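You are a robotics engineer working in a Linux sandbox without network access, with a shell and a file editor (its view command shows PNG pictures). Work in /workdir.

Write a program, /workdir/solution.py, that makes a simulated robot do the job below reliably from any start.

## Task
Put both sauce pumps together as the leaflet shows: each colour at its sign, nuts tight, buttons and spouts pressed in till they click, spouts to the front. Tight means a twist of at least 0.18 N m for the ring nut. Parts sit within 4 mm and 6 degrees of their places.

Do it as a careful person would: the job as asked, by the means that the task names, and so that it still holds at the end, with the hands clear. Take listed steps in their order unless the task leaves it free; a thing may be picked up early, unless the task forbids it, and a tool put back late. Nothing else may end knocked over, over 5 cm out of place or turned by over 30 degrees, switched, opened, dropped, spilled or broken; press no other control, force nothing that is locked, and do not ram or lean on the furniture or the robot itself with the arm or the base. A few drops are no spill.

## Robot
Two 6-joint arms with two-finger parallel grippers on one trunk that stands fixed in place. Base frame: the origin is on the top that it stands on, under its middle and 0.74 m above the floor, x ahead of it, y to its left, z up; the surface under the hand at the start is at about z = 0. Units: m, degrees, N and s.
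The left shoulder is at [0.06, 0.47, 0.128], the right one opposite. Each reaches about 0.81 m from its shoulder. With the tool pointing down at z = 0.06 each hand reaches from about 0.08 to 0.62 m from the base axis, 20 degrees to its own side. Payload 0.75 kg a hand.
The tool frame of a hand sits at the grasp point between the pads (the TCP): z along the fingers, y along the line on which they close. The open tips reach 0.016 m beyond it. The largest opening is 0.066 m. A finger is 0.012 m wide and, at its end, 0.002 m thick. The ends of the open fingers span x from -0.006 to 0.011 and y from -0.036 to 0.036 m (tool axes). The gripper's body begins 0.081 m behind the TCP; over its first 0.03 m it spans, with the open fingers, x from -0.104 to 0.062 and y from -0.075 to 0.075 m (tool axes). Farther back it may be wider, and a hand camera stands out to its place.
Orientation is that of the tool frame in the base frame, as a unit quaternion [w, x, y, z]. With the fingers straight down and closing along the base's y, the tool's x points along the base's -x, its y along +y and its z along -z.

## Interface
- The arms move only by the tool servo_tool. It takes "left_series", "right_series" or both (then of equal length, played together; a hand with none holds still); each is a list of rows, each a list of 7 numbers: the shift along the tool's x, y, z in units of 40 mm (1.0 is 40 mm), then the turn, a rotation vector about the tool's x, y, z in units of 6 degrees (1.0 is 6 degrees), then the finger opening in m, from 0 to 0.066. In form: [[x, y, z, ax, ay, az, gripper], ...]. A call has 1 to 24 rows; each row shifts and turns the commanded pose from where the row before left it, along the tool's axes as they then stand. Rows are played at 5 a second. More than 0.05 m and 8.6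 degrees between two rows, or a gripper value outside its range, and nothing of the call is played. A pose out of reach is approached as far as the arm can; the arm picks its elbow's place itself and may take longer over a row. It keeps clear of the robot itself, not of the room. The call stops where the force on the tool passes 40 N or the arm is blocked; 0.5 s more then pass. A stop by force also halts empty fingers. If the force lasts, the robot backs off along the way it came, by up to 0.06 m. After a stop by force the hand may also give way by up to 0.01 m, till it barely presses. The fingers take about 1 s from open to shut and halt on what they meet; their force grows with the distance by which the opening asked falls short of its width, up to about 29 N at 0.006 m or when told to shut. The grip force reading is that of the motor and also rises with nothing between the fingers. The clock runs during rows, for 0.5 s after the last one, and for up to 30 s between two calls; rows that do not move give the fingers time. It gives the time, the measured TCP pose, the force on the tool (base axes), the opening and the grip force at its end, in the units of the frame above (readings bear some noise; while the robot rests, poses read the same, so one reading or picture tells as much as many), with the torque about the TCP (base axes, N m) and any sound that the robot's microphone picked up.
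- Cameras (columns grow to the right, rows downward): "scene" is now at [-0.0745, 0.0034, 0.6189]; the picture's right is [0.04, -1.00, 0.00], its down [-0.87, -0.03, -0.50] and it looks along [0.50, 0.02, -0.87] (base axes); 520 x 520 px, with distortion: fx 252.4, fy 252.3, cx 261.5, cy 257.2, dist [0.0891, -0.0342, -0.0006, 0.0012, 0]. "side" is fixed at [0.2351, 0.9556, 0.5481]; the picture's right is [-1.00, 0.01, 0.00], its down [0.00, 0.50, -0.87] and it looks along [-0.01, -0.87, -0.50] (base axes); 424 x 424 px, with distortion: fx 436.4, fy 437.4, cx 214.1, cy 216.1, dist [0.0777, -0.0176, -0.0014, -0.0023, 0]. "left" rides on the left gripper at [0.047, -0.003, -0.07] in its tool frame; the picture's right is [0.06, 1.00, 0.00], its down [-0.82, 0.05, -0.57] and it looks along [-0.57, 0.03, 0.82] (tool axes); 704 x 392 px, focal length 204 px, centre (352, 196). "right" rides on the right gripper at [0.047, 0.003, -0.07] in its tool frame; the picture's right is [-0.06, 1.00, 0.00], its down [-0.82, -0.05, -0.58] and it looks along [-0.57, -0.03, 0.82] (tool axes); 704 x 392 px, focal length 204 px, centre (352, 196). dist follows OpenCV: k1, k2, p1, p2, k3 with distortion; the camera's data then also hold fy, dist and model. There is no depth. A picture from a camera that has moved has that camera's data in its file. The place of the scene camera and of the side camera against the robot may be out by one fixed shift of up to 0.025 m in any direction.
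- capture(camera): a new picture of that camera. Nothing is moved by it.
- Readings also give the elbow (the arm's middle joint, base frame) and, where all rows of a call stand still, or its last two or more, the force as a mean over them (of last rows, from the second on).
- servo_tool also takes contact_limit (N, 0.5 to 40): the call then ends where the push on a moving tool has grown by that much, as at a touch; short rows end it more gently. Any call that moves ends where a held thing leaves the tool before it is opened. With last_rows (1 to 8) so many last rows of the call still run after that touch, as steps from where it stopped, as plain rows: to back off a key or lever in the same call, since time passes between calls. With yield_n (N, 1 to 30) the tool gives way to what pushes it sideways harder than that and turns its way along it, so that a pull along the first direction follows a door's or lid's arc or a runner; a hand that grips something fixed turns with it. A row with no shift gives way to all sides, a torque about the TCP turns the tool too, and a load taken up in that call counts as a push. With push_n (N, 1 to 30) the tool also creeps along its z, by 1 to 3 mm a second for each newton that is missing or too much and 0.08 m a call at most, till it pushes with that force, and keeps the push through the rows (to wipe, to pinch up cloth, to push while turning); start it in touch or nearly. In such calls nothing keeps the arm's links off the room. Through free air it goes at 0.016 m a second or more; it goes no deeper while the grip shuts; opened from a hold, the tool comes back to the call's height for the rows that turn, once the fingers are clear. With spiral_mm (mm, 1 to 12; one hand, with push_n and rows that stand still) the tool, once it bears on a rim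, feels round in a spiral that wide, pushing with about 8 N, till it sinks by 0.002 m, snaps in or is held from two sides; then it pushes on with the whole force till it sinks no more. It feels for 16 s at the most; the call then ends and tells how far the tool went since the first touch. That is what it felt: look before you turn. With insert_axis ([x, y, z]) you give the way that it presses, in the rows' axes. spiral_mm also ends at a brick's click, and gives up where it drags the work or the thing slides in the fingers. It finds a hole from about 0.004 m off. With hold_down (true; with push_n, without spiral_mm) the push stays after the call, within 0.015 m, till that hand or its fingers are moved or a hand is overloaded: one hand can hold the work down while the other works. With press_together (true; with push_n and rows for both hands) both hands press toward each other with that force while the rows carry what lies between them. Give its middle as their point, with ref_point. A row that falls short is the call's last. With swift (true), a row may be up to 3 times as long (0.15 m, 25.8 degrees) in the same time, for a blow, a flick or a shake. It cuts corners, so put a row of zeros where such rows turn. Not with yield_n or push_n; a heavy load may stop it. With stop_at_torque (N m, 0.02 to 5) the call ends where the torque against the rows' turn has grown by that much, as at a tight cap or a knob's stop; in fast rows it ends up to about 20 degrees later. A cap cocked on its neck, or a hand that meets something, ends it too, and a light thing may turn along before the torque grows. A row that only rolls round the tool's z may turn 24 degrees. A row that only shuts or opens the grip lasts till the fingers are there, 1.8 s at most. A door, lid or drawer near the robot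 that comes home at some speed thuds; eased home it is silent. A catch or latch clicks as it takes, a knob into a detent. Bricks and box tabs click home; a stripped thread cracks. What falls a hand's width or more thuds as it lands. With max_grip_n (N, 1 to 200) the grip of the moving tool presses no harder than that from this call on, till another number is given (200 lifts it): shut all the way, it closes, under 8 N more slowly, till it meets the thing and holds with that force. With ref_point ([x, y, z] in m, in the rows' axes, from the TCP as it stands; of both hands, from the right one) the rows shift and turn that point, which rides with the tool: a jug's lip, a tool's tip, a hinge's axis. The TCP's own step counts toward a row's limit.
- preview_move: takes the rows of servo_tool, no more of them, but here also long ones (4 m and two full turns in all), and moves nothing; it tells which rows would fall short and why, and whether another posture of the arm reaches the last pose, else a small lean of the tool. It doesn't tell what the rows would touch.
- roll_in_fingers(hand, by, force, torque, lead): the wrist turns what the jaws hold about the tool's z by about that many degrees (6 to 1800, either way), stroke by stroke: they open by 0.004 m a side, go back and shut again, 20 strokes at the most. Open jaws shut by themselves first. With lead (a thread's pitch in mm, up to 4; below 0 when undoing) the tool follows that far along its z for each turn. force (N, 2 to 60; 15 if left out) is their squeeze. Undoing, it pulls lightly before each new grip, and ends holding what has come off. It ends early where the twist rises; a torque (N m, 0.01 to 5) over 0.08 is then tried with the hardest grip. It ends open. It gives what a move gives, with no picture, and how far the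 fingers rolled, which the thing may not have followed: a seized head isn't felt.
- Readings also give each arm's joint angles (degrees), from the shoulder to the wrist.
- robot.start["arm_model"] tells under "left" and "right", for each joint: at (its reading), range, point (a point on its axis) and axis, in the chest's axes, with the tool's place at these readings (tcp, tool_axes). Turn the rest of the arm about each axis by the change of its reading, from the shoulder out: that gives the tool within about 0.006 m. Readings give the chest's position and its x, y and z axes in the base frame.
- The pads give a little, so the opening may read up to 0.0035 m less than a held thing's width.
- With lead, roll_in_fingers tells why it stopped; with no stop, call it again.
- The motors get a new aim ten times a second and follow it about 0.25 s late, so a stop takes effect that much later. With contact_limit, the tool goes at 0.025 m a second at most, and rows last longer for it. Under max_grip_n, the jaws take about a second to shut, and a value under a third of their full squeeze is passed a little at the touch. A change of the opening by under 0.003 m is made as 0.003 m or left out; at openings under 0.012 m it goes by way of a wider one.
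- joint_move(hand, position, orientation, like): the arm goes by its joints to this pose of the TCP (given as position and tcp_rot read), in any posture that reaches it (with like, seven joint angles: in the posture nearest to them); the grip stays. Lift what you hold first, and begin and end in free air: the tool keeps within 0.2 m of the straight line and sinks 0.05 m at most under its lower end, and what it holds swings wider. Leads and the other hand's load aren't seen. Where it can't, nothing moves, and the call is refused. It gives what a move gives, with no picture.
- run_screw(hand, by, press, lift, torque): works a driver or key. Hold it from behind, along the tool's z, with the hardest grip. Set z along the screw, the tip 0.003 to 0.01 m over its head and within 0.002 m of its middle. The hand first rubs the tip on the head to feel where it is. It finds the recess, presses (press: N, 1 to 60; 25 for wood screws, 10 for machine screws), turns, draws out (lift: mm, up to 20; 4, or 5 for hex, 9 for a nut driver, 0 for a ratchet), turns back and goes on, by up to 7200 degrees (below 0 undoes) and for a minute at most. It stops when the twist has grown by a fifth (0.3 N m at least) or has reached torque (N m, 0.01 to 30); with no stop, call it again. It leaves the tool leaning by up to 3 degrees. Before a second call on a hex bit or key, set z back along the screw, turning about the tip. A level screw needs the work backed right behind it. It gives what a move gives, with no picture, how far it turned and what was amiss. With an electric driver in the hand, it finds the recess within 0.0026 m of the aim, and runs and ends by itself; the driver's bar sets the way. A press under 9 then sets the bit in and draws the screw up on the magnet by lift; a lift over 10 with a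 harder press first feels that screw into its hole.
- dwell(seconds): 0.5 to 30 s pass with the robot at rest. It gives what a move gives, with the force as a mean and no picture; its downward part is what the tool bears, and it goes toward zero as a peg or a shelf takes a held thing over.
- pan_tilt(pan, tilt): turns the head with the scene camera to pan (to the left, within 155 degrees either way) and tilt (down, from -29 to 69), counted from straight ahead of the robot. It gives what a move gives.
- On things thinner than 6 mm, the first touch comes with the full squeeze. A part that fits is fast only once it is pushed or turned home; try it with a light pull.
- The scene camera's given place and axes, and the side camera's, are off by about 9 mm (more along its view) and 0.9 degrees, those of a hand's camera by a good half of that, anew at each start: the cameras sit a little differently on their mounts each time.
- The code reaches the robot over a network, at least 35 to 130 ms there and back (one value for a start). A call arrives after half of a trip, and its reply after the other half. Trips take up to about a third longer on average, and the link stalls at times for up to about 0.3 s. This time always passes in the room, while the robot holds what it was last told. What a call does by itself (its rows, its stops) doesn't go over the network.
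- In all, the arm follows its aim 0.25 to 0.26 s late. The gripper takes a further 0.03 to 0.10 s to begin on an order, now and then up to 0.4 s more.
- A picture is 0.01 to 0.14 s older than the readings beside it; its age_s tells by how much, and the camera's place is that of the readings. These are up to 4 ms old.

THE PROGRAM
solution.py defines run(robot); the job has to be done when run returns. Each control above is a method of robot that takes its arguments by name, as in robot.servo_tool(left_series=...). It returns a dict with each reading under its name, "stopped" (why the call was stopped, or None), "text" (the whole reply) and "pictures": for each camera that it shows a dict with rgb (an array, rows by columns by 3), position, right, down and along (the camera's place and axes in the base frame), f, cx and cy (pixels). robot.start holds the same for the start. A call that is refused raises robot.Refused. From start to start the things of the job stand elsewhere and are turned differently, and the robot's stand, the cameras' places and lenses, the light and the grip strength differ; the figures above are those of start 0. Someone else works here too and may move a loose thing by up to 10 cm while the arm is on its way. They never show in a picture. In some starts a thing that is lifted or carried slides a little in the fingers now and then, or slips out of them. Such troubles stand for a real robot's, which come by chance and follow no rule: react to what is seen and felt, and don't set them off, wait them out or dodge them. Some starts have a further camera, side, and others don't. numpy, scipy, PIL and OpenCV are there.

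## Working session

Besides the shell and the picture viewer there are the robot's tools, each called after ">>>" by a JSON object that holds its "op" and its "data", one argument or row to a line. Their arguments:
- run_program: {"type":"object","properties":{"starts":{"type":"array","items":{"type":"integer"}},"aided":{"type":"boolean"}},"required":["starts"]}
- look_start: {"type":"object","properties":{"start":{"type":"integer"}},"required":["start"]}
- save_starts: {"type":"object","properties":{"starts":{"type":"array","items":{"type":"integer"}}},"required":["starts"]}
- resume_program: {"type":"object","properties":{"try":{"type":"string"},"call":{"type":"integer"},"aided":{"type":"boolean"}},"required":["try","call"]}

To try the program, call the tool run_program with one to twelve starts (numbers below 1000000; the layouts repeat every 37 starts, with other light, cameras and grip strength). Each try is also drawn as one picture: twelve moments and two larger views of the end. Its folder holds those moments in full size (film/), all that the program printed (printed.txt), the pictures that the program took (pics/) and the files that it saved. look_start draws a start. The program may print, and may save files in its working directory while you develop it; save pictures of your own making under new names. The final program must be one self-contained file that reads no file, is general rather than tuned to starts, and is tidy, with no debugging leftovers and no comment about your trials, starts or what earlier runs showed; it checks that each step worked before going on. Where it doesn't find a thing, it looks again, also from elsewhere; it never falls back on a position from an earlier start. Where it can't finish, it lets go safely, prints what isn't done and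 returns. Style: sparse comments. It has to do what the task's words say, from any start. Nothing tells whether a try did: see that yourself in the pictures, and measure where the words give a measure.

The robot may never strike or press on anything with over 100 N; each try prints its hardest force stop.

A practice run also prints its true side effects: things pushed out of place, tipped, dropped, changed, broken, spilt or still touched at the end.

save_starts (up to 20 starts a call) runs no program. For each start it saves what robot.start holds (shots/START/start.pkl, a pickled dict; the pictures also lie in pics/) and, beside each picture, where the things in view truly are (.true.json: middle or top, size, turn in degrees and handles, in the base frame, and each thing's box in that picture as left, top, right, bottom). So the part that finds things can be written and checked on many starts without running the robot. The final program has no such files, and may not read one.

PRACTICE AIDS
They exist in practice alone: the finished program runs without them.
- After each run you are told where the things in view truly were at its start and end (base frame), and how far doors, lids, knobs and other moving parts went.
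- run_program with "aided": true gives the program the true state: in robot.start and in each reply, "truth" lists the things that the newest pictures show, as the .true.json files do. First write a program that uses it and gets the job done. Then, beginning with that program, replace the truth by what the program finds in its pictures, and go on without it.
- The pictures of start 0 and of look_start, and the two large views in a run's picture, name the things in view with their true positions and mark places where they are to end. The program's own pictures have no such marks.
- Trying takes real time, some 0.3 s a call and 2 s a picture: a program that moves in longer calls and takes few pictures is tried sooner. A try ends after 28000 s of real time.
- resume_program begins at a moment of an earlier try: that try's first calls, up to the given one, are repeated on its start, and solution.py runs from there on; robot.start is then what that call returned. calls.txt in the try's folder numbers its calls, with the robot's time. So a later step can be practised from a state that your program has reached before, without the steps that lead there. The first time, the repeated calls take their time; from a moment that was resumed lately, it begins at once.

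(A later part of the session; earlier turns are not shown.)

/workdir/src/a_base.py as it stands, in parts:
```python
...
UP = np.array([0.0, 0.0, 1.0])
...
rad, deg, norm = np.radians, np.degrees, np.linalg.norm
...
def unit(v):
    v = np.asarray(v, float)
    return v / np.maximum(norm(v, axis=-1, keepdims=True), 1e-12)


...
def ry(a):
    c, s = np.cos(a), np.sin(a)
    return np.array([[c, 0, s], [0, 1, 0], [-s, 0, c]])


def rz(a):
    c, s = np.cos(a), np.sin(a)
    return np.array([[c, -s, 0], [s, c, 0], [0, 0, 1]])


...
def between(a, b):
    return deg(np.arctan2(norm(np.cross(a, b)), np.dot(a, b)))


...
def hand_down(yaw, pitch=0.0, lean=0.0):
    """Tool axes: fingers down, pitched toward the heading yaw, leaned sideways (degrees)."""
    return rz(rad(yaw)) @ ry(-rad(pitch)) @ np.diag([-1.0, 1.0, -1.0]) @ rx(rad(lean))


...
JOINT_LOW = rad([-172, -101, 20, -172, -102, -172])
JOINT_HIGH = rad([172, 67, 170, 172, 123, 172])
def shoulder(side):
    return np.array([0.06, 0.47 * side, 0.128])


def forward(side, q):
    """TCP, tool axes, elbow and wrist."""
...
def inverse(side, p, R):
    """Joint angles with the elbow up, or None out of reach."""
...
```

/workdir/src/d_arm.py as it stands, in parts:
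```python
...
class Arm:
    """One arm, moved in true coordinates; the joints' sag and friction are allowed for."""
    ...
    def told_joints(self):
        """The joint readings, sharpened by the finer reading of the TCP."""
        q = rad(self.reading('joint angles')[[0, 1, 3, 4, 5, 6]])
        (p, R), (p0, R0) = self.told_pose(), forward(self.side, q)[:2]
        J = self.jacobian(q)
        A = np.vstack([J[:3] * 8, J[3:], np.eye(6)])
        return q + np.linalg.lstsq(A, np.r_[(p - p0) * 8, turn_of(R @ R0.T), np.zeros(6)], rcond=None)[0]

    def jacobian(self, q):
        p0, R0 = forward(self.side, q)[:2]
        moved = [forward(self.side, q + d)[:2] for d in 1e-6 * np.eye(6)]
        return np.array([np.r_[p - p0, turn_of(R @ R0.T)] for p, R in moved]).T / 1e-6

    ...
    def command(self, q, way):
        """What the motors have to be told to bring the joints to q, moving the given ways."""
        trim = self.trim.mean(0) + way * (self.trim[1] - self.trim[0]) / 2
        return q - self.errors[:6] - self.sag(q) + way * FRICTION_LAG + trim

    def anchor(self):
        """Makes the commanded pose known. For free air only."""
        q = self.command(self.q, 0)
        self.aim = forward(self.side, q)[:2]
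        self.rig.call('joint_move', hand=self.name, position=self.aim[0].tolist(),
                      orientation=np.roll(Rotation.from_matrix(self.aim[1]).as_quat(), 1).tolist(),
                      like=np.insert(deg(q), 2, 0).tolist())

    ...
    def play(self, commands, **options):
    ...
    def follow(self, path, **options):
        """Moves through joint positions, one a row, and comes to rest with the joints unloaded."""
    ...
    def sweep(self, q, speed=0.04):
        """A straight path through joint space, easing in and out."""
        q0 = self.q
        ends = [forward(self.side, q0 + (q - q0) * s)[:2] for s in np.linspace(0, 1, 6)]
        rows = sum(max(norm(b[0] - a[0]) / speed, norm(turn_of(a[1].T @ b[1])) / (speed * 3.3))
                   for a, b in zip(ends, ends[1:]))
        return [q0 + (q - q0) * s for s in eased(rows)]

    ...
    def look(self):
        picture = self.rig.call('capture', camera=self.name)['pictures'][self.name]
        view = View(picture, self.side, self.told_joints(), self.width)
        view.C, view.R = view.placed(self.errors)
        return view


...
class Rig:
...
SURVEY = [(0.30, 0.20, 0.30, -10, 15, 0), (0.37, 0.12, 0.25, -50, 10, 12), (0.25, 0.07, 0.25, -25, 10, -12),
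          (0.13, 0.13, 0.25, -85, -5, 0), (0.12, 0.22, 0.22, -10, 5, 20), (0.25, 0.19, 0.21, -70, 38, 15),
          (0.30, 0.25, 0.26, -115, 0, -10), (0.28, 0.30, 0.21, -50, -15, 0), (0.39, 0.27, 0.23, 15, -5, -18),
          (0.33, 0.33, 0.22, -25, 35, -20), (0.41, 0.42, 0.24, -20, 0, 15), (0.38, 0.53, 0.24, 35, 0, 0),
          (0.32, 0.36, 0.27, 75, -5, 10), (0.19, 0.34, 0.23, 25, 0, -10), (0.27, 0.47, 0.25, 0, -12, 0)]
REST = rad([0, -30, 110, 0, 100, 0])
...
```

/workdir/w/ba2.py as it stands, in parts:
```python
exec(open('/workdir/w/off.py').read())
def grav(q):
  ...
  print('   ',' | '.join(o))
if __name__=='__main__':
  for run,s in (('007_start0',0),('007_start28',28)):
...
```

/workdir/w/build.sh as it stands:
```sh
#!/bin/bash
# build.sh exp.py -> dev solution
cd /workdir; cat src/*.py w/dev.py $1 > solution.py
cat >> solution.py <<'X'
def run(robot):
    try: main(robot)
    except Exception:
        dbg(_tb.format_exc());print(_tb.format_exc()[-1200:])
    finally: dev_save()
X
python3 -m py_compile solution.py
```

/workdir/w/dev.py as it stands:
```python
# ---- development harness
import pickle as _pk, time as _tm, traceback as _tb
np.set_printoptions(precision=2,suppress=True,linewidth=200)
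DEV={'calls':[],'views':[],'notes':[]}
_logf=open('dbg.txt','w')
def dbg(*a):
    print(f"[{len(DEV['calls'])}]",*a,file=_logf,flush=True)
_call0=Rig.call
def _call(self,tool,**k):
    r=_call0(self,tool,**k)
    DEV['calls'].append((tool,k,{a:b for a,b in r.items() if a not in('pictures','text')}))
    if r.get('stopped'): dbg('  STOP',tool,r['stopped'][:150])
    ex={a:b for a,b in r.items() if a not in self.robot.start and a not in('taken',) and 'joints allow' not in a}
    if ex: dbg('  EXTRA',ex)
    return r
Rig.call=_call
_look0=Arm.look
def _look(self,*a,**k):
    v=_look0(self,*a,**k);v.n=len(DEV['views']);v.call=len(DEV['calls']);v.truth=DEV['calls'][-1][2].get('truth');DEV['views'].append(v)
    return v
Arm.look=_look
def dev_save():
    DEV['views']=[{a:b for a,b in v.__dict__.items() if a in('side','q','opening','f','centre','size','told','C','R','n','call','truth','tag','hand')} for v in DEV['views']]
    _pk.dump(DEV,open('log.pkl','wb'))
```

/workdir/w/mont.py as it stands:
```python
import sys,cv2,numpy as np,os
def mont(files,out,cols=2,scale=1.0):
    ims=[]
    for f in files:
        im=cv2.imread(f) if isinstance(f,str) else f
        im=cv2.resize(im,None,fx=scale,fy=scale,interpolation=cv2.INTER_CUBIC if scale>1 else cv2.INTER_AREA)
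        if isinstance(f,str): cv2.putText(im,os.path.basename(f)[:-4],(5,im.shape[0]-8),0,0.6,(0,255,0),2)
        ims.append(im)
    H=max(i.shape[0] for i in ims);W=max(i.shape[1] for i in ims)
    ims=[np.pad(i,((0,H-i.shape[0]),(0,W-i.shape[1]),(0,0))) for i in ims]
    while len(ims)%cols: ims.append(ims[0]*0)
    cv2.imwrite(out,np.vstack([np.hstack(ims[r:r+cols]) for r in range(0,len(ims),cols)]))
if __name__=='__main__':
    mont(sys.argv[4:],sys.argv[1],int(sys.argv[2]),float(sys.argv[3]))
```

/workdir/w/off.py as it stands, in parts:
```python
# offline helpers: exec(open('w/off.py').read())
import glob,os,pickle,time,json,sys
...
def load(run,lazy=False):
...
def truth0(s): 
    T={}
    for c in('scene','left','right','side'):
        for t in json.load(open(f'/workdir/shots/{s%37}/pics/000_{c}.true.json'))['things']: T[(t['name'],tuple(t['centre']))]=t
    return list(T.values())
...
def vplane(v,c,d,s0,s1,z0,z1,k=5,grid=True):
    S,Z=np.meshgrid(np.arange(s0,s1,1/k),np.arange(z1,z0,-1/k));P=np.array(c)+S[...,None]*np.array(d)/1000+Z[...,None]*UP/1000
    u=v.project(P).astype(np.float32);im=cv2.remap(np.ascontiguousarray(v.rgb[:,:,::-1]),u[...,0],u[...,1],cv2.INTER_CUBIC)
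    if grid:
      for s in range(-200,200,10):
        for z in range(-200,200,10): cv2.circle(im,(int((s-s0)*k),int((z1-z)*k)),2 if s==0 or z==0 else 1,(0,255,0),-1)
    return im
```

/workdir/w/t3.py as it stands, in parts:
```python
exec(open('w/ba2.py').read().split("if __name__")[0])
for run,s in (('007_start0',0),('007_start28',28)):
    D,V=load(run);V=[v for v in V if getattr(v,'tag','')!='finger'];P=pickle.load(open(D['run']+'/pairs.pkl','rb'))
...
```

View /workdir/w/a.png

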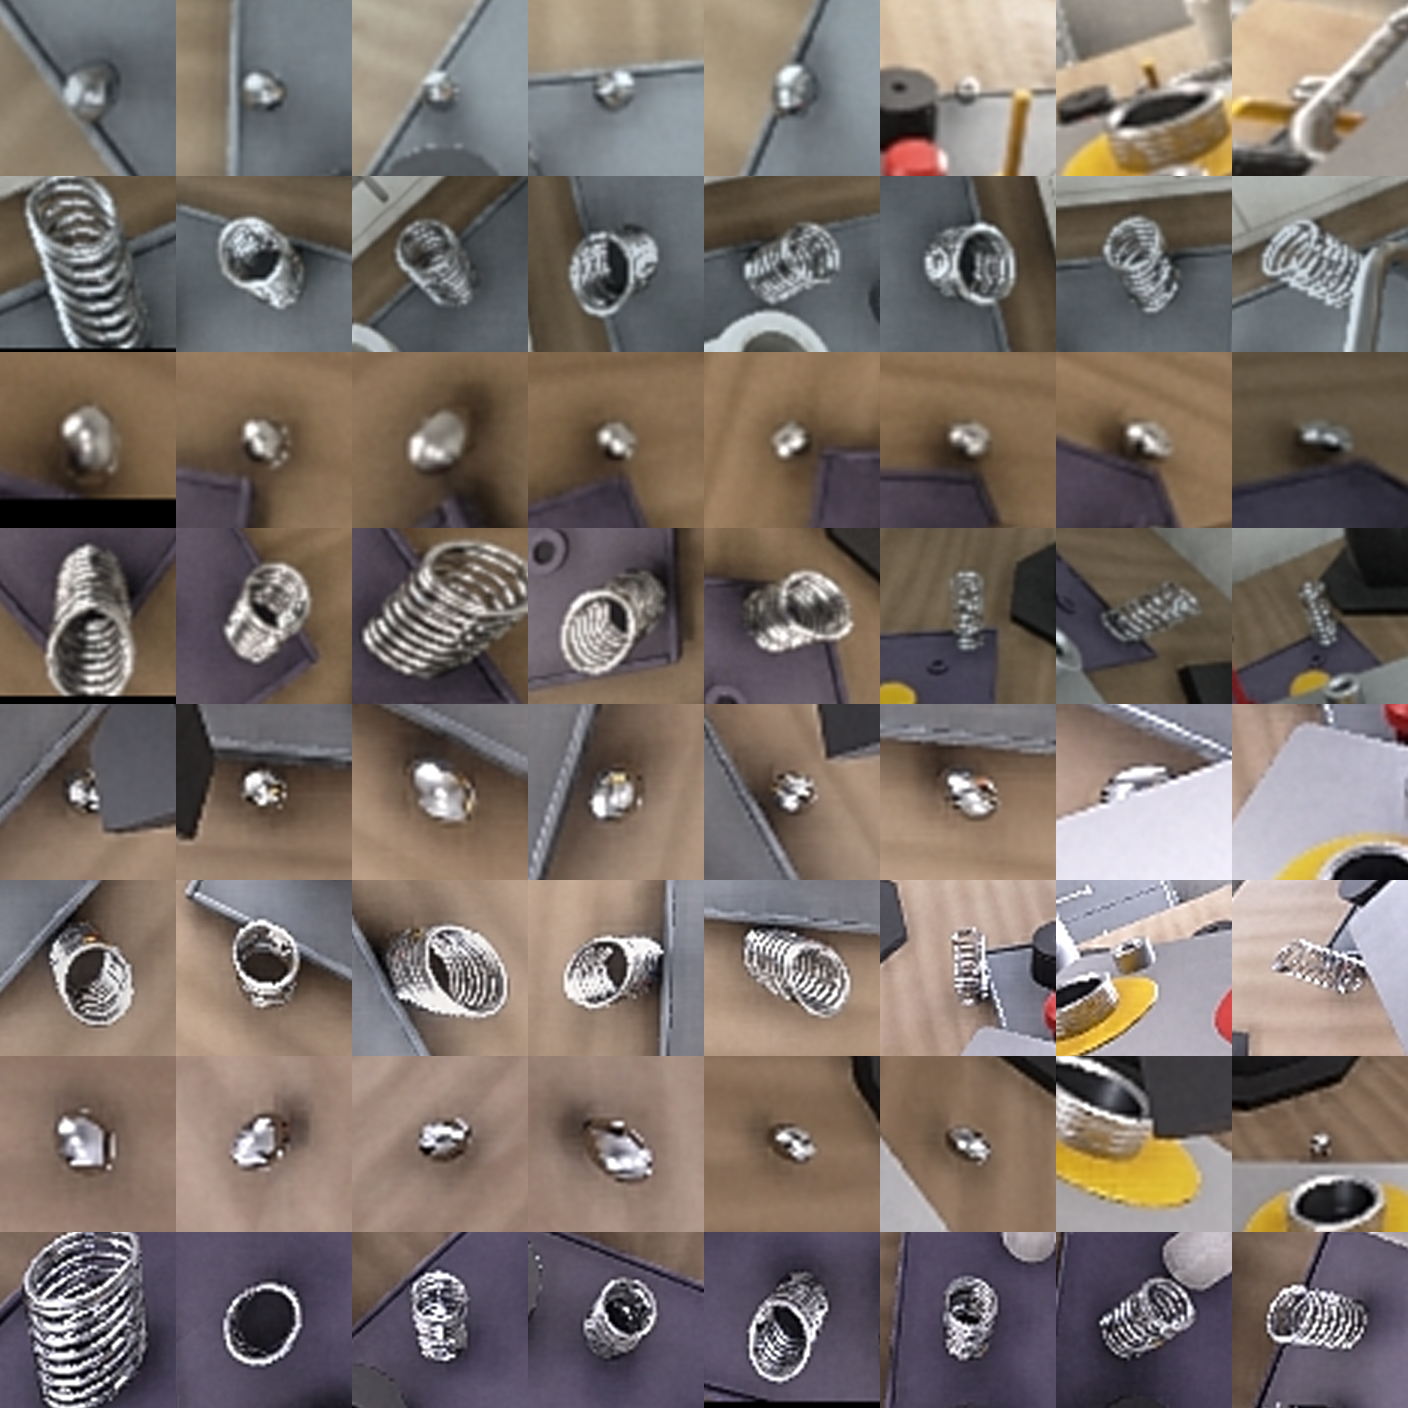

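```bash
cd /workdir; export OMP_NUM_THREADS=1; cat > w/e_ctl.py <<'E'
def go(a,p,R,speed=0.04):
    q=inverse(a.side,np.array(p,float),R)
    if q is None or (q<JOINT_LOW).any() or (q>JOINT_HIGH).any(): dbg('unreach',p,q);return False
    a.follow(a.sweep(q,speed));a.trim*=0;return True
def main(robot):
    rig=Rig(robot);L,Rr=rig.arms
    L.errors=np.r_[rad([1.53,.4,.19,-4.46,.53,.08]),np.array([3.61,-1.99,2.28])/1000,rad([-.1,.3,.22])]
    Rr.errors=np.r_[rad([.25,.62,-.42,-.91,1.48,2.06]),np.array([-6.72,1.82,11.44])/1000,rad([-.18,-.01,.06])]
    for a in rig.arms: a.anchor();a.follow(a.sweep(REST))
    go(L,[0.30,0.2,0.23],hand_down(0))
    if go(Rr,[0.24,-0.03,0.30],hand_down(75,78)):
        for yaw in range(-195,121,45):
            go(L,[0.30,0.2,0.23],hand_down(yaw));v=Rr.look();v.tag='grip';v.hand=L.pose
    for a in rig.arms: a.follow(a.sweep(REST))
    rng=np.random.default_rng(0);log=[]
    a=L
    go(a,[0.28,0.03,0.2],hand_down(-63,5));c=a.command(a.q,0);c0=c.copy()
    for i in range(70):
        if i%10==0: d=rng.choice([-1,1],6)
        if i%10==5: d=-d
        c=c+d*rad([.08,.35,.25,.12,.15,.12])*rng.uniform(0.3,1.7,6)
        a.play([c]);q1=a.told_joints();t1=rig.reply['clock']
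        if i%2: a.play([c]*3)
        log.append((c,q1,a.told_joints(),t1))
    DEV['steps']=log
E
w/build.sh w/e_ctl.py
```

```text
(no output)
```

>>> {"op": "run_program", "data": {
  "starts": [0]
}}

```text
start 0: the program ran to its end; ended at 165 s after 133 calls; force stops 0; side effects: none; picture: runs/008_start0/film.png
truly, at the start (base frame, m): sauce stand middle [0.199, -0.001, 0.071], turned -10.0 degrees; pump barrel middle [0.353, 0.351, 0.054], turned -167.0 degrees; valve ball middle [0.29, 0.438, 0.016], turned 134.0 degrees; pump spring middle [0.388, 0.295, 0.033], turned -150.0 degrees; red plunger middle [0.304, -0.298, 0.04], turned 33.0 degrees; pump barrel middle [0.429, -0.121, 0.046], turned 80.0 degrees; valve ball middle [0.423, -0.391, 0.008], turned -89.0 degrees; pump spring middle [0.194, -0.383, 0.033], turned 155.0 degrees; yellow plunger middle [0.289, 0.318, 0.04], turned 16.0 degrees; ring nut middle [0.237, 0.408, 0.022], turned -93.0 degrees; red pump button middle [0.232, 0.331, 0.022], turned -93.0 degrees; spout middle [0.322, 0.24, 0.044], turned -93.0 degrees; ring nut middle [0.225, -0.205, 0.022], turned -87.0 degrees; yellow pump button middle [0.242, -0.267, 0.022], turned 76.0 degrees; spout middle [0.328, -0.362, 0.044], turned -87.0 degrees; grey parts tray middle [0.287, 0.33, 0.015], turned -93.0 degrees
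truly, at the end (base frame, m): sauce stand middle [0.199, -0.001, 0.071], turned -10.0 degrees; pump barrel middle [0.353, 0.351, 0.054], turned -167.0 degrees; valve ball middle [0.29, 0.438, 0.016], turned 134.0 degrees; pump spring middle [0.388, 0.295, 0.033], turned -150.0 degrees; red plunger middle [0.304, -0.298, 0.04], turned 33.0 degrees; pump barrel middle [0.429, -0.121, 0.046], turned 80.0 degrees; valve ball middle [0.423, -0.391, 0.008], turned -89.0 degrees; pump spring middle [0.194, -0.383, 0.033], turned 155.0 degrees; yellow plunger middle [0.289, 0.318, 0.04], turned 16.0 degrees; ring nut middle [0.237, 0.408, 0.022], turned -93.0 degrees; red pump button middle [0.232, 0.331, 0.022], turned -93.0 degrees; spout middle [0.322, 0.24, 0.044], turned -93.0 degrees; ring nut middle [0.225, -0.205, 0.022], turned -87.0 degrees; yellow pump button middle [0.242, -0.267, 0.022], turned 76.0 degrees; spout middle [0.328, -0.362, 0.044], turned -87.0 degrees; yellow t-shirt middle [0.518, 0.017, 0.038], its own corners (two of the hem, then the upper outer ends) [[0.603, 0.006, 0.002], [0.513, -0.01, 0.002], [0.5, 0.117, 0.001], [0.575, -0.058, 0.002]], the middle of its top edge [0.429, 0.077, 0.001], 17% lying open
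```

```bash
cd /workdir; export OMP_NUM_THREADS=1; cat runs/008_start0/dbg.txt | head; cat > w/t1.py <<'E'
exec(open('w/off.py').read())
D,V=load('008_start0')
ims=[]
for v in V:
    p,R=v.hand;v.rgb=(255*(v.rgb/255.)**0.6).astype(np.uint8)
    v.C,v.R=np.diag([1,-1,-1])@R.T@(v.C-p),np.diag([1,-1,-1])@R.T@v.R
    d=unit(np.cross(UP,v.C));print(v.C*1000,d)
    ims.append(vplane(v,[0,0,0],d,-115,115,-25,260,1.5))
mont(ims,'w/a.png',4,1)
S=D['steps'];c=deg([s[0] for s in S]);q1=deg([s[1] for s in S]);q2=deg([s[2] for s in S])
W=1400;im=np.full((6*170,W,3),255,np.uint8)
for j in range(6):
    for arr,col in ((c,(0,0,255)),(q1,(255,0,0)),(q2,(0,160,0))):
        y=arr[:,j]-(c if arr is c else q2)[:,j].mean();k=70/abs(c[:,j]-c[:,j].mean()).max()
        pts=np.c_[np.arange(len(y))*20+10,170*j+85-k*y].astype(np.int32);cv2.polylines(im,[pts],False,col,1,cv2.LINE_AA)
        for p in pts: cv2.circle(im,tuple(map(int,p)),2,col,-1)
    cv2.putText(im,'j%d range +-%.2f mean(q-c) %.2f'%(j,70/k,(q2-c)[:,j].mean()),(5,170*j+15),0,.5,(0,0,0))
cv2.imwrite('w/b.png',im)
E
python3 w/t1.py
```

```text
[31]   EXTRA {'left_mean force': [-1.79, 3.73, -0.12], 'right_mean force': [-1.2, -0.43, -0.21]}
[34]   EXTRA {'left_mean force': [-1.31, 3.14, 2.48], 'right_mean force': [-1.35, -0.29, -0.33]}
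[37]   EXTRA {'left_mean force': [-8.91, 16.56, -7.14], 'right_mean force': [-1.51, 0.1, -0.31]}
[40]   EXTRA {'left_mean force': [-5.23, 10.52, -6.87], 'right_mean force': [-1.66, 0.32, -0.47]}
[43]   EXTRA {'left_mean force': [1.14, -3.1, -1.37], 'right_mean force': [-1.35, -0.03, 0.17]}
[46]   EXTRA {'left_mean force': [0.12, 0.91, 0.27], 'right_mean force': [-1.25, 0.1, -0.3]}
[49]   EXTRA {'left_mean force': [1.79, -2.33, 5.38], 'right_mean force': [-1.23, 0.08, -0.28]}
[52]   EXTRA {'left_mean force': [-1.5, 2.59, 0.02], 'right_mean force': [-0.99, -0.13, -0.24]}
[55]   EXTRA {'left_mean force': [-0.13, -0.82, -2.49], 'right_mean force': [-0.81, 0.46, 0.04]}
[58]   EXTRA {'left_mean force': [3.04, -6.5, -1.77], 'right_mean force': [-0.66, 0.06, -0.04]}
[  -3.05 -301.94   42.72] [ 1.   -0.01  0.  ]
[-216.96 -211.07   46.01] [ 0.7  -0.72  0.  ]
[-302.61    3.02   45.57] [-0.01 -1.    0.  ]
[-210.56  217.57   44.95] [-0.72 -0.7   0.  ]
[  4.3  302.88  44.87] [-1.    0.01  0.  ]
[215.63 212.78  44.34] [-0.7   0.71  0.  ]
[302.97  -3.47  43.27] [ 0.01  1.   -0.  ]
[ 211.93 -216.13   43.31] [ 0.71  0.7  -0.  ]
```

View /workdir/w/a.png

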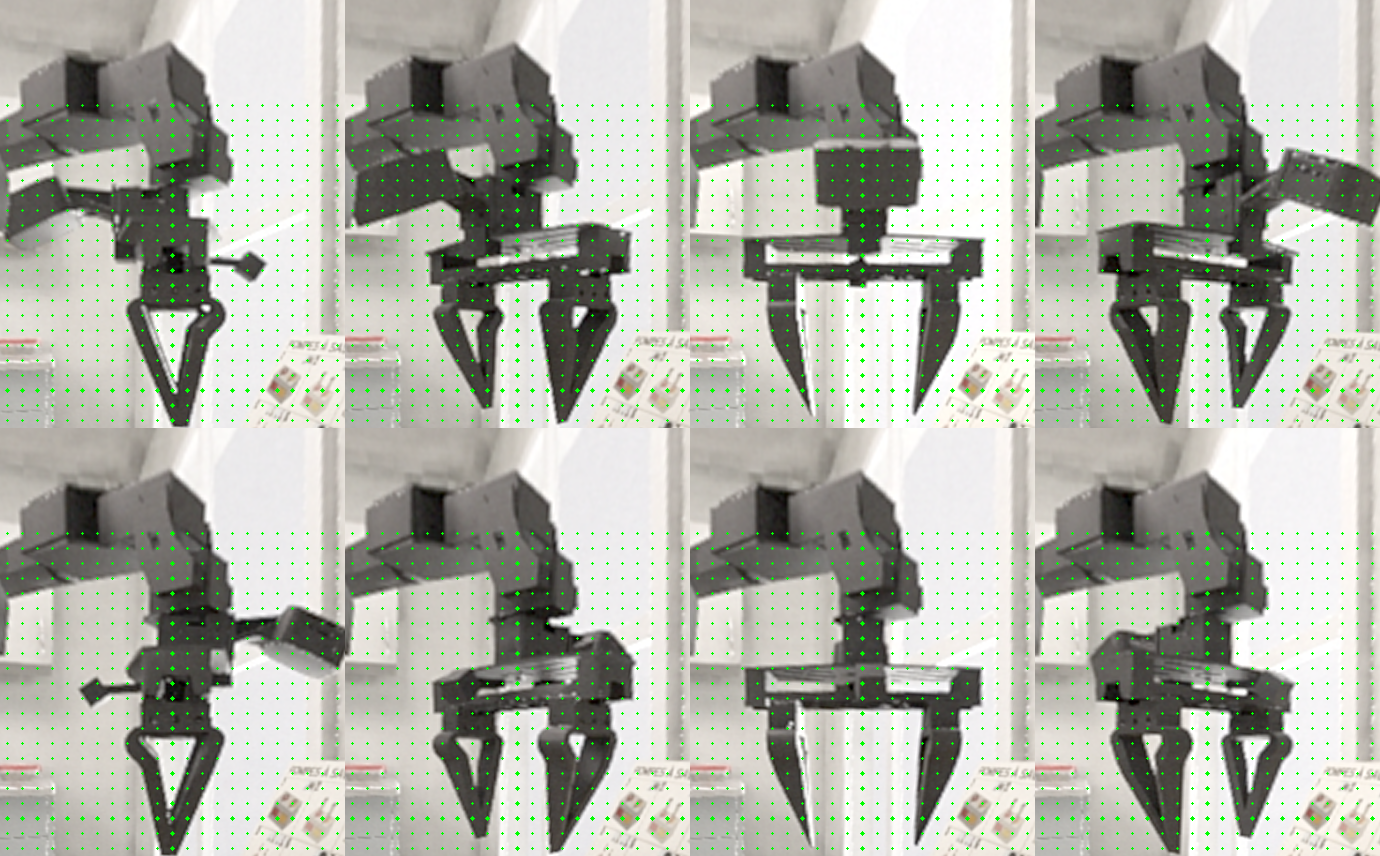

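View /workdir/w/b.png

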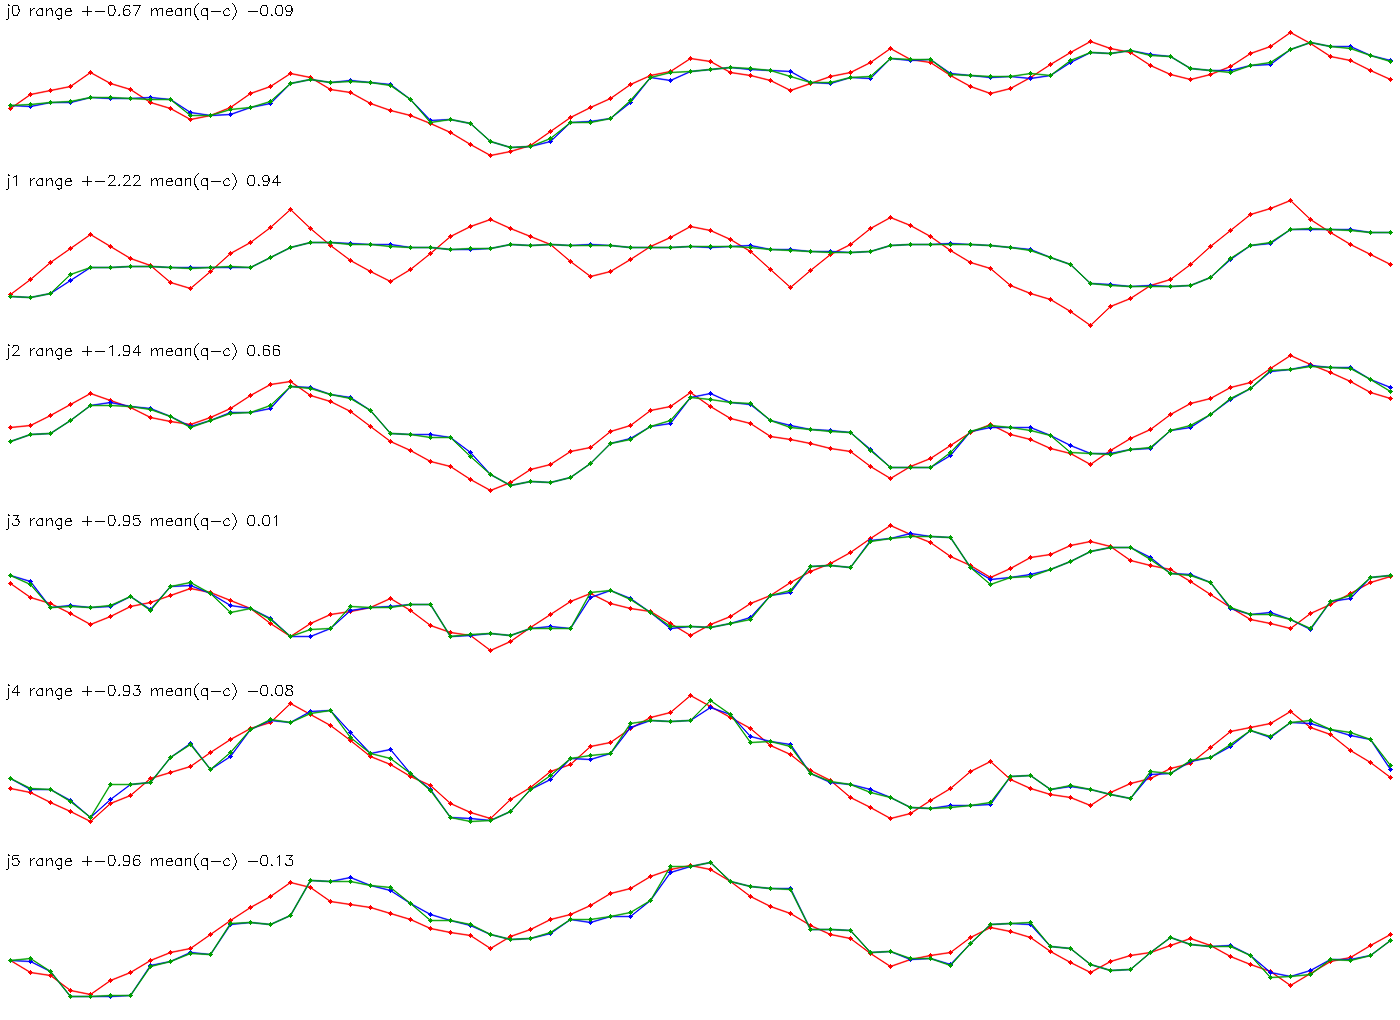

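```bash
cd /workdir; export OMP_NUM_THREADS=1; cat > w/t1.py <<'E'
exec(open('w/off.py').read())
D,V=load('008_start0',True)
S=D['steps'];R={c[2]['clock']:c[2] for c in D['calls'] if 'clock' in c[2]}
a=Arm(None,'left');tau=[]
for c,q1,q2,t in S:
    r=R[t];tau.append(a.jacobian(q1).T@np.r_[r['left_contact_force'],r['left_moment']])
tau=np.array(tau);c=deg([s[0] for s in S]);q=deg([s[1] for s in S]);e=q-c;e-=e.mean(0)
for j in range(6):
    k=np.polyfit(e[:,j],tau[:,j],1);print(j,'Nm/deg',k,'corr %.2f'%np.corrcoef(e[:,j],tau[:,j])[0,1],'e sd %.2f'%e[:,j].std(),'tau sd %.3f'%tau[:,j].std(),'resid deg %.2f'%((tau[:,j]-np.polyval(k,e[:,j])).std()/abs(k[0])))
for i in range(0,32): print(i,c[i]-c[0],q[i]-c[0],tau[i],np.array(R[S[i][3]]['left_joint angles'])[4:])
E
python3 w/t1.py
```

```text
0 Nm/deg [ 1.88 -0.07] corr 0.57 e sd 0.12 tau sd 0.376 resid deg 0.16
1 Nm/deg [1.45 0.32] corr 0.52 e sd 0.73 tau sd 2.046 resid deg 1.21
2 Nm/deg [6.01 0.04] corr 0.73 e sd 0.38 tau sd 3.153 resid deg 0.36
3 Nm/deg [ 0.49 -0.03] corr 0.40 e sd 0.13 tau sd 0.160 resid deg 0.30
4 Nm/deg [ 6.11 -0.14] corr 0.51 e sd 0.17 tau sd 1.987 resid deg 0.28
5 Nm/deg [0.06 0.  ] corr 0.37 e sd 0.18 tau sd 0.031 resid deg 0.46
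0 [0. 0. 0. 0. 0. 0.] [-0.06  0.91  0.27  0.13  0.04 -0.13] [-0.47 -2.2  -4.13 -0.08 -2.34  0.04] [ 4.4 88.3  0.2]
1 [ 0.13  0.5   0.08 -0.18 -0.05 -0.16] [-0.07  0.85  0.46  0.04 -0.1  -0.14] [ 0.38 -0.57  0.55  0.19  0.57 -0.04] [ 4.3 88.2  0.2]
2 [ 0.17  1.03  0.34 -0.27 -0.19 -0.2 ] [-0.04  0.99  0.51 -0.31 -0.1  -0.28] [-0.51 -2.31 -1.3  -0.12  0.09  0.03] [ 4.  88.2  0. ]
3 [ 0.21  1.47  0.64 -0.41 -0.31 -0.4 ] [-0.03  1.41  0.87 -0.28 -0.25 -0.62] [-0.73 -3.01 -2.6  -0.2  -0.46  0.06] [ 4.  88.  -0.3]
4 [ 0.34  1.91  0.94 -0.56 -0.44 -0.46] [ 0.01  1.82  1.27 -0.3  -0.46 -0.62] [-0.52 -2.54 -2.39 -0.11 -0.53  0.02] [ 4.  87.8 -0.3]
5 [ 0.24  1.54  0.76 -0.44 -0.21 -0.27] [ 0.    1.82  1.35 -0.29 -0.22 -0.62] [-0.12  1.4   4.1  -0.2   2.69 -0.01] [ 4.  88.1 -0.3]
6 [ 0.18  1.16  0.57 -0.3  -0.09 -0.17] [ 0.    1.84  1.26 -0.16 -0.03 -0.61] [ 0.33  0.14  0.6   0.03  0.66 -0.02] [ 4.1 88.3 -0.3]
7 [ 0.05  0.94  0.28 -0.25  0.13  0.  ] [ 0.01  1.86  1.21 -0.34 -0.01 -0.2 ] [ 0.12  2.47  4.44 -0.06  2.5  -0.05] [ 3.9 88.3  0.1]
8 [ 0.    0.41  0.18 -0.16  0.21  0.11] [-0.    1.81  0.96 -0.02  0.33 -0.14] [0.5  3.02 3.82 0.08 1.62 0.01] [ 4.3 88.6  0.2]
9 [-0.11  0.19  0.09 -0.06  0.29  0.16] [-0.13  1.81  0.69 -0.    0.51 -0.02] [ 0.12  1.64  0.92 -0.11  0.15  0.01] [ 4.3 88.8  0.3]
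10 [-0.07  0.76  0.29 -0.11  0.47  0.36] [-0.15  1.81  0.86 -0.12  0.17 -0.05] [-0.24 -2.22 -4.88  0.16 -2.92 -0.02] [ 4.2 88.5  0.3]
11 [ 0.01  1.33  0.54 -0.22  0.65  0.56] [-0.15  1.8   1.09 -0.28  0.34  0.37] [-0.37 -1.6  -2.25  0.02 -1.14  0.01] [ 4.  88.6  0.7]
12 [ 0.14  1.66  0.88 -0.34  0.8   0.73] [-0.08  1.82  1.09 -0.32  0.7   0.4 ] [-0.09 -0.65  0.33 -0.08  0.45 -0.04] [ 4.  89.   0.7]
13 [ 0.21  2.13  1.21 -0.53  0.87  0.89] [-0.04  2.12  1.21 -0.45  0.82  0.37] [-0.35 -2.83 -2.62  0.02 -0.83 -0.  ] [ 3.8 89.1  0.7]
14 [ 0.34  2.7   1.29 -0.71  1.12  1.08] [ 0.15  2.43  1.8  -0.7   0.79  0.49] [-0.57 -2.41 -2.14 -0.07 -0.6  -0.04] [ 3.6 89.1  0.8]
15 [ 0.3   2.12  0.9  -0.54  0.98  1.01] [ 0.19  2.61  1.78 -0.7   0.94  0.97] [-0.01  0.8   2.6  -0.11  1.94 -0.03] [ 3.6 89.2  1.3]
16 [ 0.18  1.57  0.73 -0.41  0.84  0.82] [ 0.16  2.61  1.59 -0.59  0.95  0.96] [-0.17  1.    1.59 -0.09  1.09  0.  ] [ 3.7 89.3  1.3]
17 [ 0.15  1.1   0.44 -0.37  0.64  0.78] [ 0.18  2.58  1.5  -0.34  0.66  1.02] [0.53 1.51 1.12 0.09 0.37 0.04] [ 4.  88.9  1.3]
18 [ 0.04  0.75  0.04 -0.32  0.42  0.73] [ 0.15  2.53  1.15 -0.31  0.38  0.91] [ 0.03  3.56  3.42 -0.07  1.11 -0.02] [ 4.  88.7  1.2]
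19 [-0.02  0.43 -0.37 -0.19  0.32  0.65] [ 0.14  2.53  0.5  -0.3   0.43  0.84] [ 0.08  2.2   1.17 -0.01 -0.05  0.02] [ 4.  88.7  1.2]
20 [-0.07  0.82 -0.64 -0.36  0.16  0.57] [-0.    2.46  0.48 -0.27  0.11  0.66] [ 0.32  1.52 -0.26  0.13 -0.83  0.02] [ 4.  88.4  1. ]
21 [-0.15  1.33 -0.93 -0.56  0.04  0.44] [-0.21  2.44  0.47 -0.26 -0.1   0.5 ] [ 0.17  2.61  3.05 -0.01  1.54  0.07] [ 4.  88.2  0.8]
22 [-0.24  1.85 -1.06 -0.67 -0.2   0.4 ] [-0.2   2.4   0.38 -0.7  -0.47  0.42] [0.06 1.35 2.32 0.04 1.57 0.05] [ 3.6 87.8  0.8]
23 [-0.35  2.16 -1.42 -0.7  -0.32  0.35] [-0.24  2.4  -0.02 -0.69 -0.48  0.36] [ 0.5   2.74  5.59  0.09  3.62 -0.02] [ 3.6 87.8  0.7]
24 [-0.45  2.4  -1.74 -0.9  -0.39  0.17] [-0.41  2.41 -0.63 -0.66 -0.51  0.23] [0.47 2.82 6.37 0.04 4.06 0.02] [ 3.6 87.8  0.5]
25 [-0.42  2.1  -1.52 -0.78 -0.14  0.33] [-0.46  2.54 -0.94 -0.69 -0.39  0.16] [ 0.34 -0.3   0.57  0.19  0.56 -0.  ] [ 3.6 87.9  0.5]
26 [-0.36  1.87 -1.14 -0.6   0.01  0.43] [-0.45  2.53 -0.82 -0.59 -0.1   0.17] [ 0.48  0.17  0.17  0.16 -0.14  0.03] [ 3.7 88.2  0.5]
27 [-0.22  1.61 -1.   -0.41  0.22  0.57] [-0.41  2.55 -0.86 -0.56  0.04  0.25] [-0.21 -0.7  -2.16 -0.09 -1.78 -0.05] [ 3.7 88.4  0.6]
28 [-0.09  1.05 -0.67 -0.23  0.32  0.63] [-0.23  2.52 -0.7  -0.59  0.31  0.44] [-0.85 -1.76 -4.15 -0.28 -2.92 -0.03] [ 3.7 88.6  0.8]
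29 [ 0.01  0.59 -0.53 -0.13  0.56  0.76] [-0.22  2.53 -0.34 -0.17  0.31  0.39] [-0.53 -1.1  -5.45 -0.12 -4.41 -0.04] [ 4.1 88.6  0.7]
30 [ 0.09  0.74 -0.11 -0.26  0.6   0.93] [-0.19  2.5   0.22 -0.07  0.39  0.48] [-0.88 -1.56 -5.29 -0.13 -3.81 -0.02] [ 4.2 88.7  0.8]
31 [ 0.22  1.14  0.07 -0.33  0.79  1.  ] [-0.03  2.45  0.36 -0.19  0.72  0.48] [-0.56  0.04 -1.63 -0.25 -1.7  -0.07] [ 4.1 89.   0.8]
```

```bash
cd /workdir; export OMP_NUM_THREADS=1
cat > w/t1.py <<'E'
exec(open('w/off.py').read())
for s in range(37):
    T=truth0(s);st=[t for t in T if t['name']=='sauce stand'][0];c=np.array(st['centre']);A=rz(rad(st['yaw']))
    o=[]
    for y in (.015,-.042):
      for k in(-1,1):
        p=c+A@[.06*k,y,0];o.append('%3.0f/%3.0f'%tuple(1000*norm((p-shoulder(sd))[:2]) for sd in(1,-1)))
    f=A@[0,-1,0]
    print(s,'red,yel neck L/R',o[:2],'sock',o[2:],'front vs reach',[round(between(f,(c-shoulder(sd))*[1,1,0])) for sd in (1,-1)])
E
python3 w/t1.py
```

```text
0 red,yel neck L/R ['453/501', '508/514'] sock ['507/444', '557/459'] front vs reach [26, 173]
1 red,yel neck L/R ['536/545', '476/509'] sock ['491/598', '425/565'] front vs reach [149, 17]
2 red,yel neck L/R ['588/463', '550/418'] sock ['537/514', '494/473'] front vs reach [161, 22]
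3 red,yel neck L/R ['532/546', '463/522'] sock ['491/600', '414/578'] front vs reach [143, 11]
4 red,yel neck L/R ['544/489', '439/601'] sock ['571/513', '472/621'] front vs reach [59, 68]
5 red,yel neck L/R ['557/536', '524/469'] sock ['505/581', '468/520'] front vs reach [163, 33]
6 red,yel neck L/R ['550/419', '543/503'] sock ['607/376', '600/467'] front vs reach [3, 134]
7 red,yel neck L/R ['631/431', '572/401'] sock ['585/484', '521/458'] front vs reach [150, 14]
8 red,yel neck L/R ['613/490', '731/426'] sock ['604/447', '723/375'] front vs reach [99, 147]
9 red,yel neck L/R ['638/411', '525/513'] sock ['658/446', '550/542'] front vs reach [68, 57]
10 red,yel neck L/R ['490/482', '463/577'] sock ['544/446', '520/548'] front vs reach [12, 126]
11 red,yel neck L/R ['529/473', '427/591'] sock ['558/488', '462/603'] front vs reach [57, 77]
12 red,yel neck L/R ['534/444', '590/479'] sock ['587/388', '639/427'] front vs reach [27, 162]
13 red,yel neck L/R ['529/530', '500/472'] sock ['476/578', '443/526'] front vs reach [165, 28]
14 red,yel neck L/R ['560/451', '515/566'] sock ['611/436', '570/554'] front vs reach [22, 105]
15 red,yel neck L/R ['556/532', '504/485'] sock ['508/582', '451/540'] front vs reach [153, 22]
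16 red,yel neck L/R ['516/457', '536/522'] sock ['573/406', '591/479'] front vs reach [9, 146]
17 red,yel neck L/R ['434/537', '499/557'] sock ['486/480', '545/502'] front vs reach [32, 170]
18 red,yel neck L/R ['483/562', '475/492'] sock ['427/607', '418/542'] front vs reach [176, 35]
19 red,yel neck L/R ['389/576', '394/649'] sock ['445/529', '450/608'] front vs reach [3, 142]
20 red,yel neck L/R ['540/514', '448/529'] sock ['508/571', '410/584'] front vs reach [129, 7]
21 red,yel neck L/R ['579/532', '685/438'] sock ['553/501', '664/401'] front vs reach [116, 127]
22 red,yel neck L/R ['486/546', '480/480'] sock ['430/592', '423/531'] front vs reach [177, 33]
23 red,yel neck L/R ['576/440', '470/495'] sock ['555/494', '444/543'] front vs reach [116, 26]
24 red,yel neck L/R ['601/443', '490/548'] sock ['623/476', '516/575'] front vs reach [67, 60]
25 red,yel neck L/R ['574/492', '685/396'] sock ['553/464', '668/360'] front vs reach [110, 125]
26 red,yel neck L/R ['545/440', '524/539'] sock ['600/407', '581/512'] front vs reach [10, 123]
27 red,yel neck L/R ['362/603', '399/650'] sock ['419/549', '451/601'] front vs reach [17, 156]
28 red,yel neck L/R ['576/467', '480/492'] sock ['547/523', '445/546'] front vs reach [125, 12]
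29 red,yel neck L/R ['442/523', '471/575'] sock ['499/470', '524/528'] front vs reach [13, 153]
30 red,yel neck L/R ['554/483', '541/420'] sock ['498/529', '484/472'] front vs reach [174, 31]
31 red,yel neck L/R ['653/406', '651/323'] sock ['596/444', '594/370'] front vs reach [179, 43]
32 red,yel neck L/R ['522/570', '618/460'] sock ['487/553', '588/438'] front vs reach [126, 111]
33 red,yel neck L/R ['489/487', '560/503'] sock ['539/430', '604/448'] front vs reach [35, 172]
34 red,yel neck L/R ['465/545', '547/567'] sock ['511/488', '586/513'] front vs reach [42, 169]
35 red,yel neck L/R ['446/526', '535/512'] sock ['489/471', '571/455'] front vs reach [47, 173]
36 red,yel neck L/R ['492/465', '511/517'] sock ['548/412', '566/469'] front vs reach [9, 154]
```

```bash
cd /workdir; export OMP_NUM_THREADS=1; cat > w/cover.py <<'E'
exec(open('/workdir/w/off.py').read())
_m=np.full((392,704),255,np.uint8)
cv2.fillPoly(_m,[np.array([[0,195],[280,145],[300,180],[215,392],[0,392]]),np.array([[704,195],[425,145],[405,180],[490,392],[704,392]])],0)
def cam(side,p,R):
    M=ry(-rad(35.1))@rz(rad(90-3.45*side));return p+R@[.0472,-.0029*side,-.0697],R@M
X,Y=np.meshgrid(np.arange(.62,-.05,-.01),np.arange(.68,-.68,-.01),indexing='ij');P=np.dstack([X,Y,0*X+.01]).reshape(-1,3)
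ST=[[t for t in truth0(s) if t['name']=='sauce stand'][0] for s in range(37)]
def vis(side,s):
    x,y,z,yaw,pitch,lean=s;C,R=cam(side,np.array([x,side*y,z]),hand_down(side*yaw,pitch,side*lean))
    Q=(P-C)@R;u=(204*Q[:,:2]/np.maximum(Q[:,2:],1e-3)+[352,196]).astype(int)
    ok=(u[:,0]>8)&(u[:,0]<696)&(u[:,1]>8)&(u[:,1]<384);ok[ok]=_m[u[ok,1],u[ok,0]]>0
    return C,ok*(norm(P-C,axis=1)<.45)
def hid(C,t):
    A=rz(rad(t['yaw']));c=np.r_[t['centre'][:2],.0625];o=(P-c)@A;d=(C-c)@A-o;h=np.array([.127,.072,.0625])
    a,b=(-h-o)/d,(h-o)/d;return np.maximum(np.minimum(a,b).max(1),0)<np.maximum(a,b).min(1)
def report(S):
    W=[vis(sd,s) for sd in(1,-1) for s in S];ims=[]
    for t in [None]+[ST[i] for i in (5,8,19,34,0)]:
        n=sum(w*(1 if t is None else ~hid(C,t)) for C,w in W).reshape(X.shape)
        im=cv2.applyColorMap(np.uint8(np.minimum(n,8)*31),cv2.COLORMAP_JET);im[n==0]=0;im=cv2.resize(im,None,fx=5,fy=5,interpolation=0)
        for s in range(37):
            for k in truth0(s):
                if 'ball' in k['name'] or 'spring' in k['name'] or 'barrel' in k['name']: cv2.circle(im,(int((.68-k['centre'][1])*500),int((.62-k['centre'][0])*500)),2,(255,255,255),-1)
        ims.append(im)
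    mont(ims,'w/a.png',2,1)
    o=[]
    for s in range(37):
        n=sum(w*~hid(C,ST[s]) for C,w in W)
        for k in truth0(s):
            if 'ball' in k['name']: o.append((int(n[norm(P[:,:2]-k['centre'][:2],axis=1).argmin()]),s))
    print(sorted(o)[:16])
if __name__=='__main__':
    D,V=load('007_start0',True);v=V[0];p,R=forward(1,v.q)[:2];print(R.T@v.told[1],R.T@cam(1,p,R)[1])
    report(SURVEY)
E
python3 w/cover.py
```

```text
[[ 0.06 -0.82 -0.57]
 [ 1.    0.05  0.04]
 [-0.   -0.58  0.82]] [[ 0.05 -0.82 -0.58]
 [ 1.    0.06 -0.  ]
 [ 0.03 -0.57  0.82]]
[(2, 4), (3, 15), (3, 28), (3, 31), (4, 9), (4, 26), (5, 0), (5, 1), (5, 2), (5, 4), (5, 5), (5, 7), (5, 8), (5, 11), (5, 14), (5, 17)]
```

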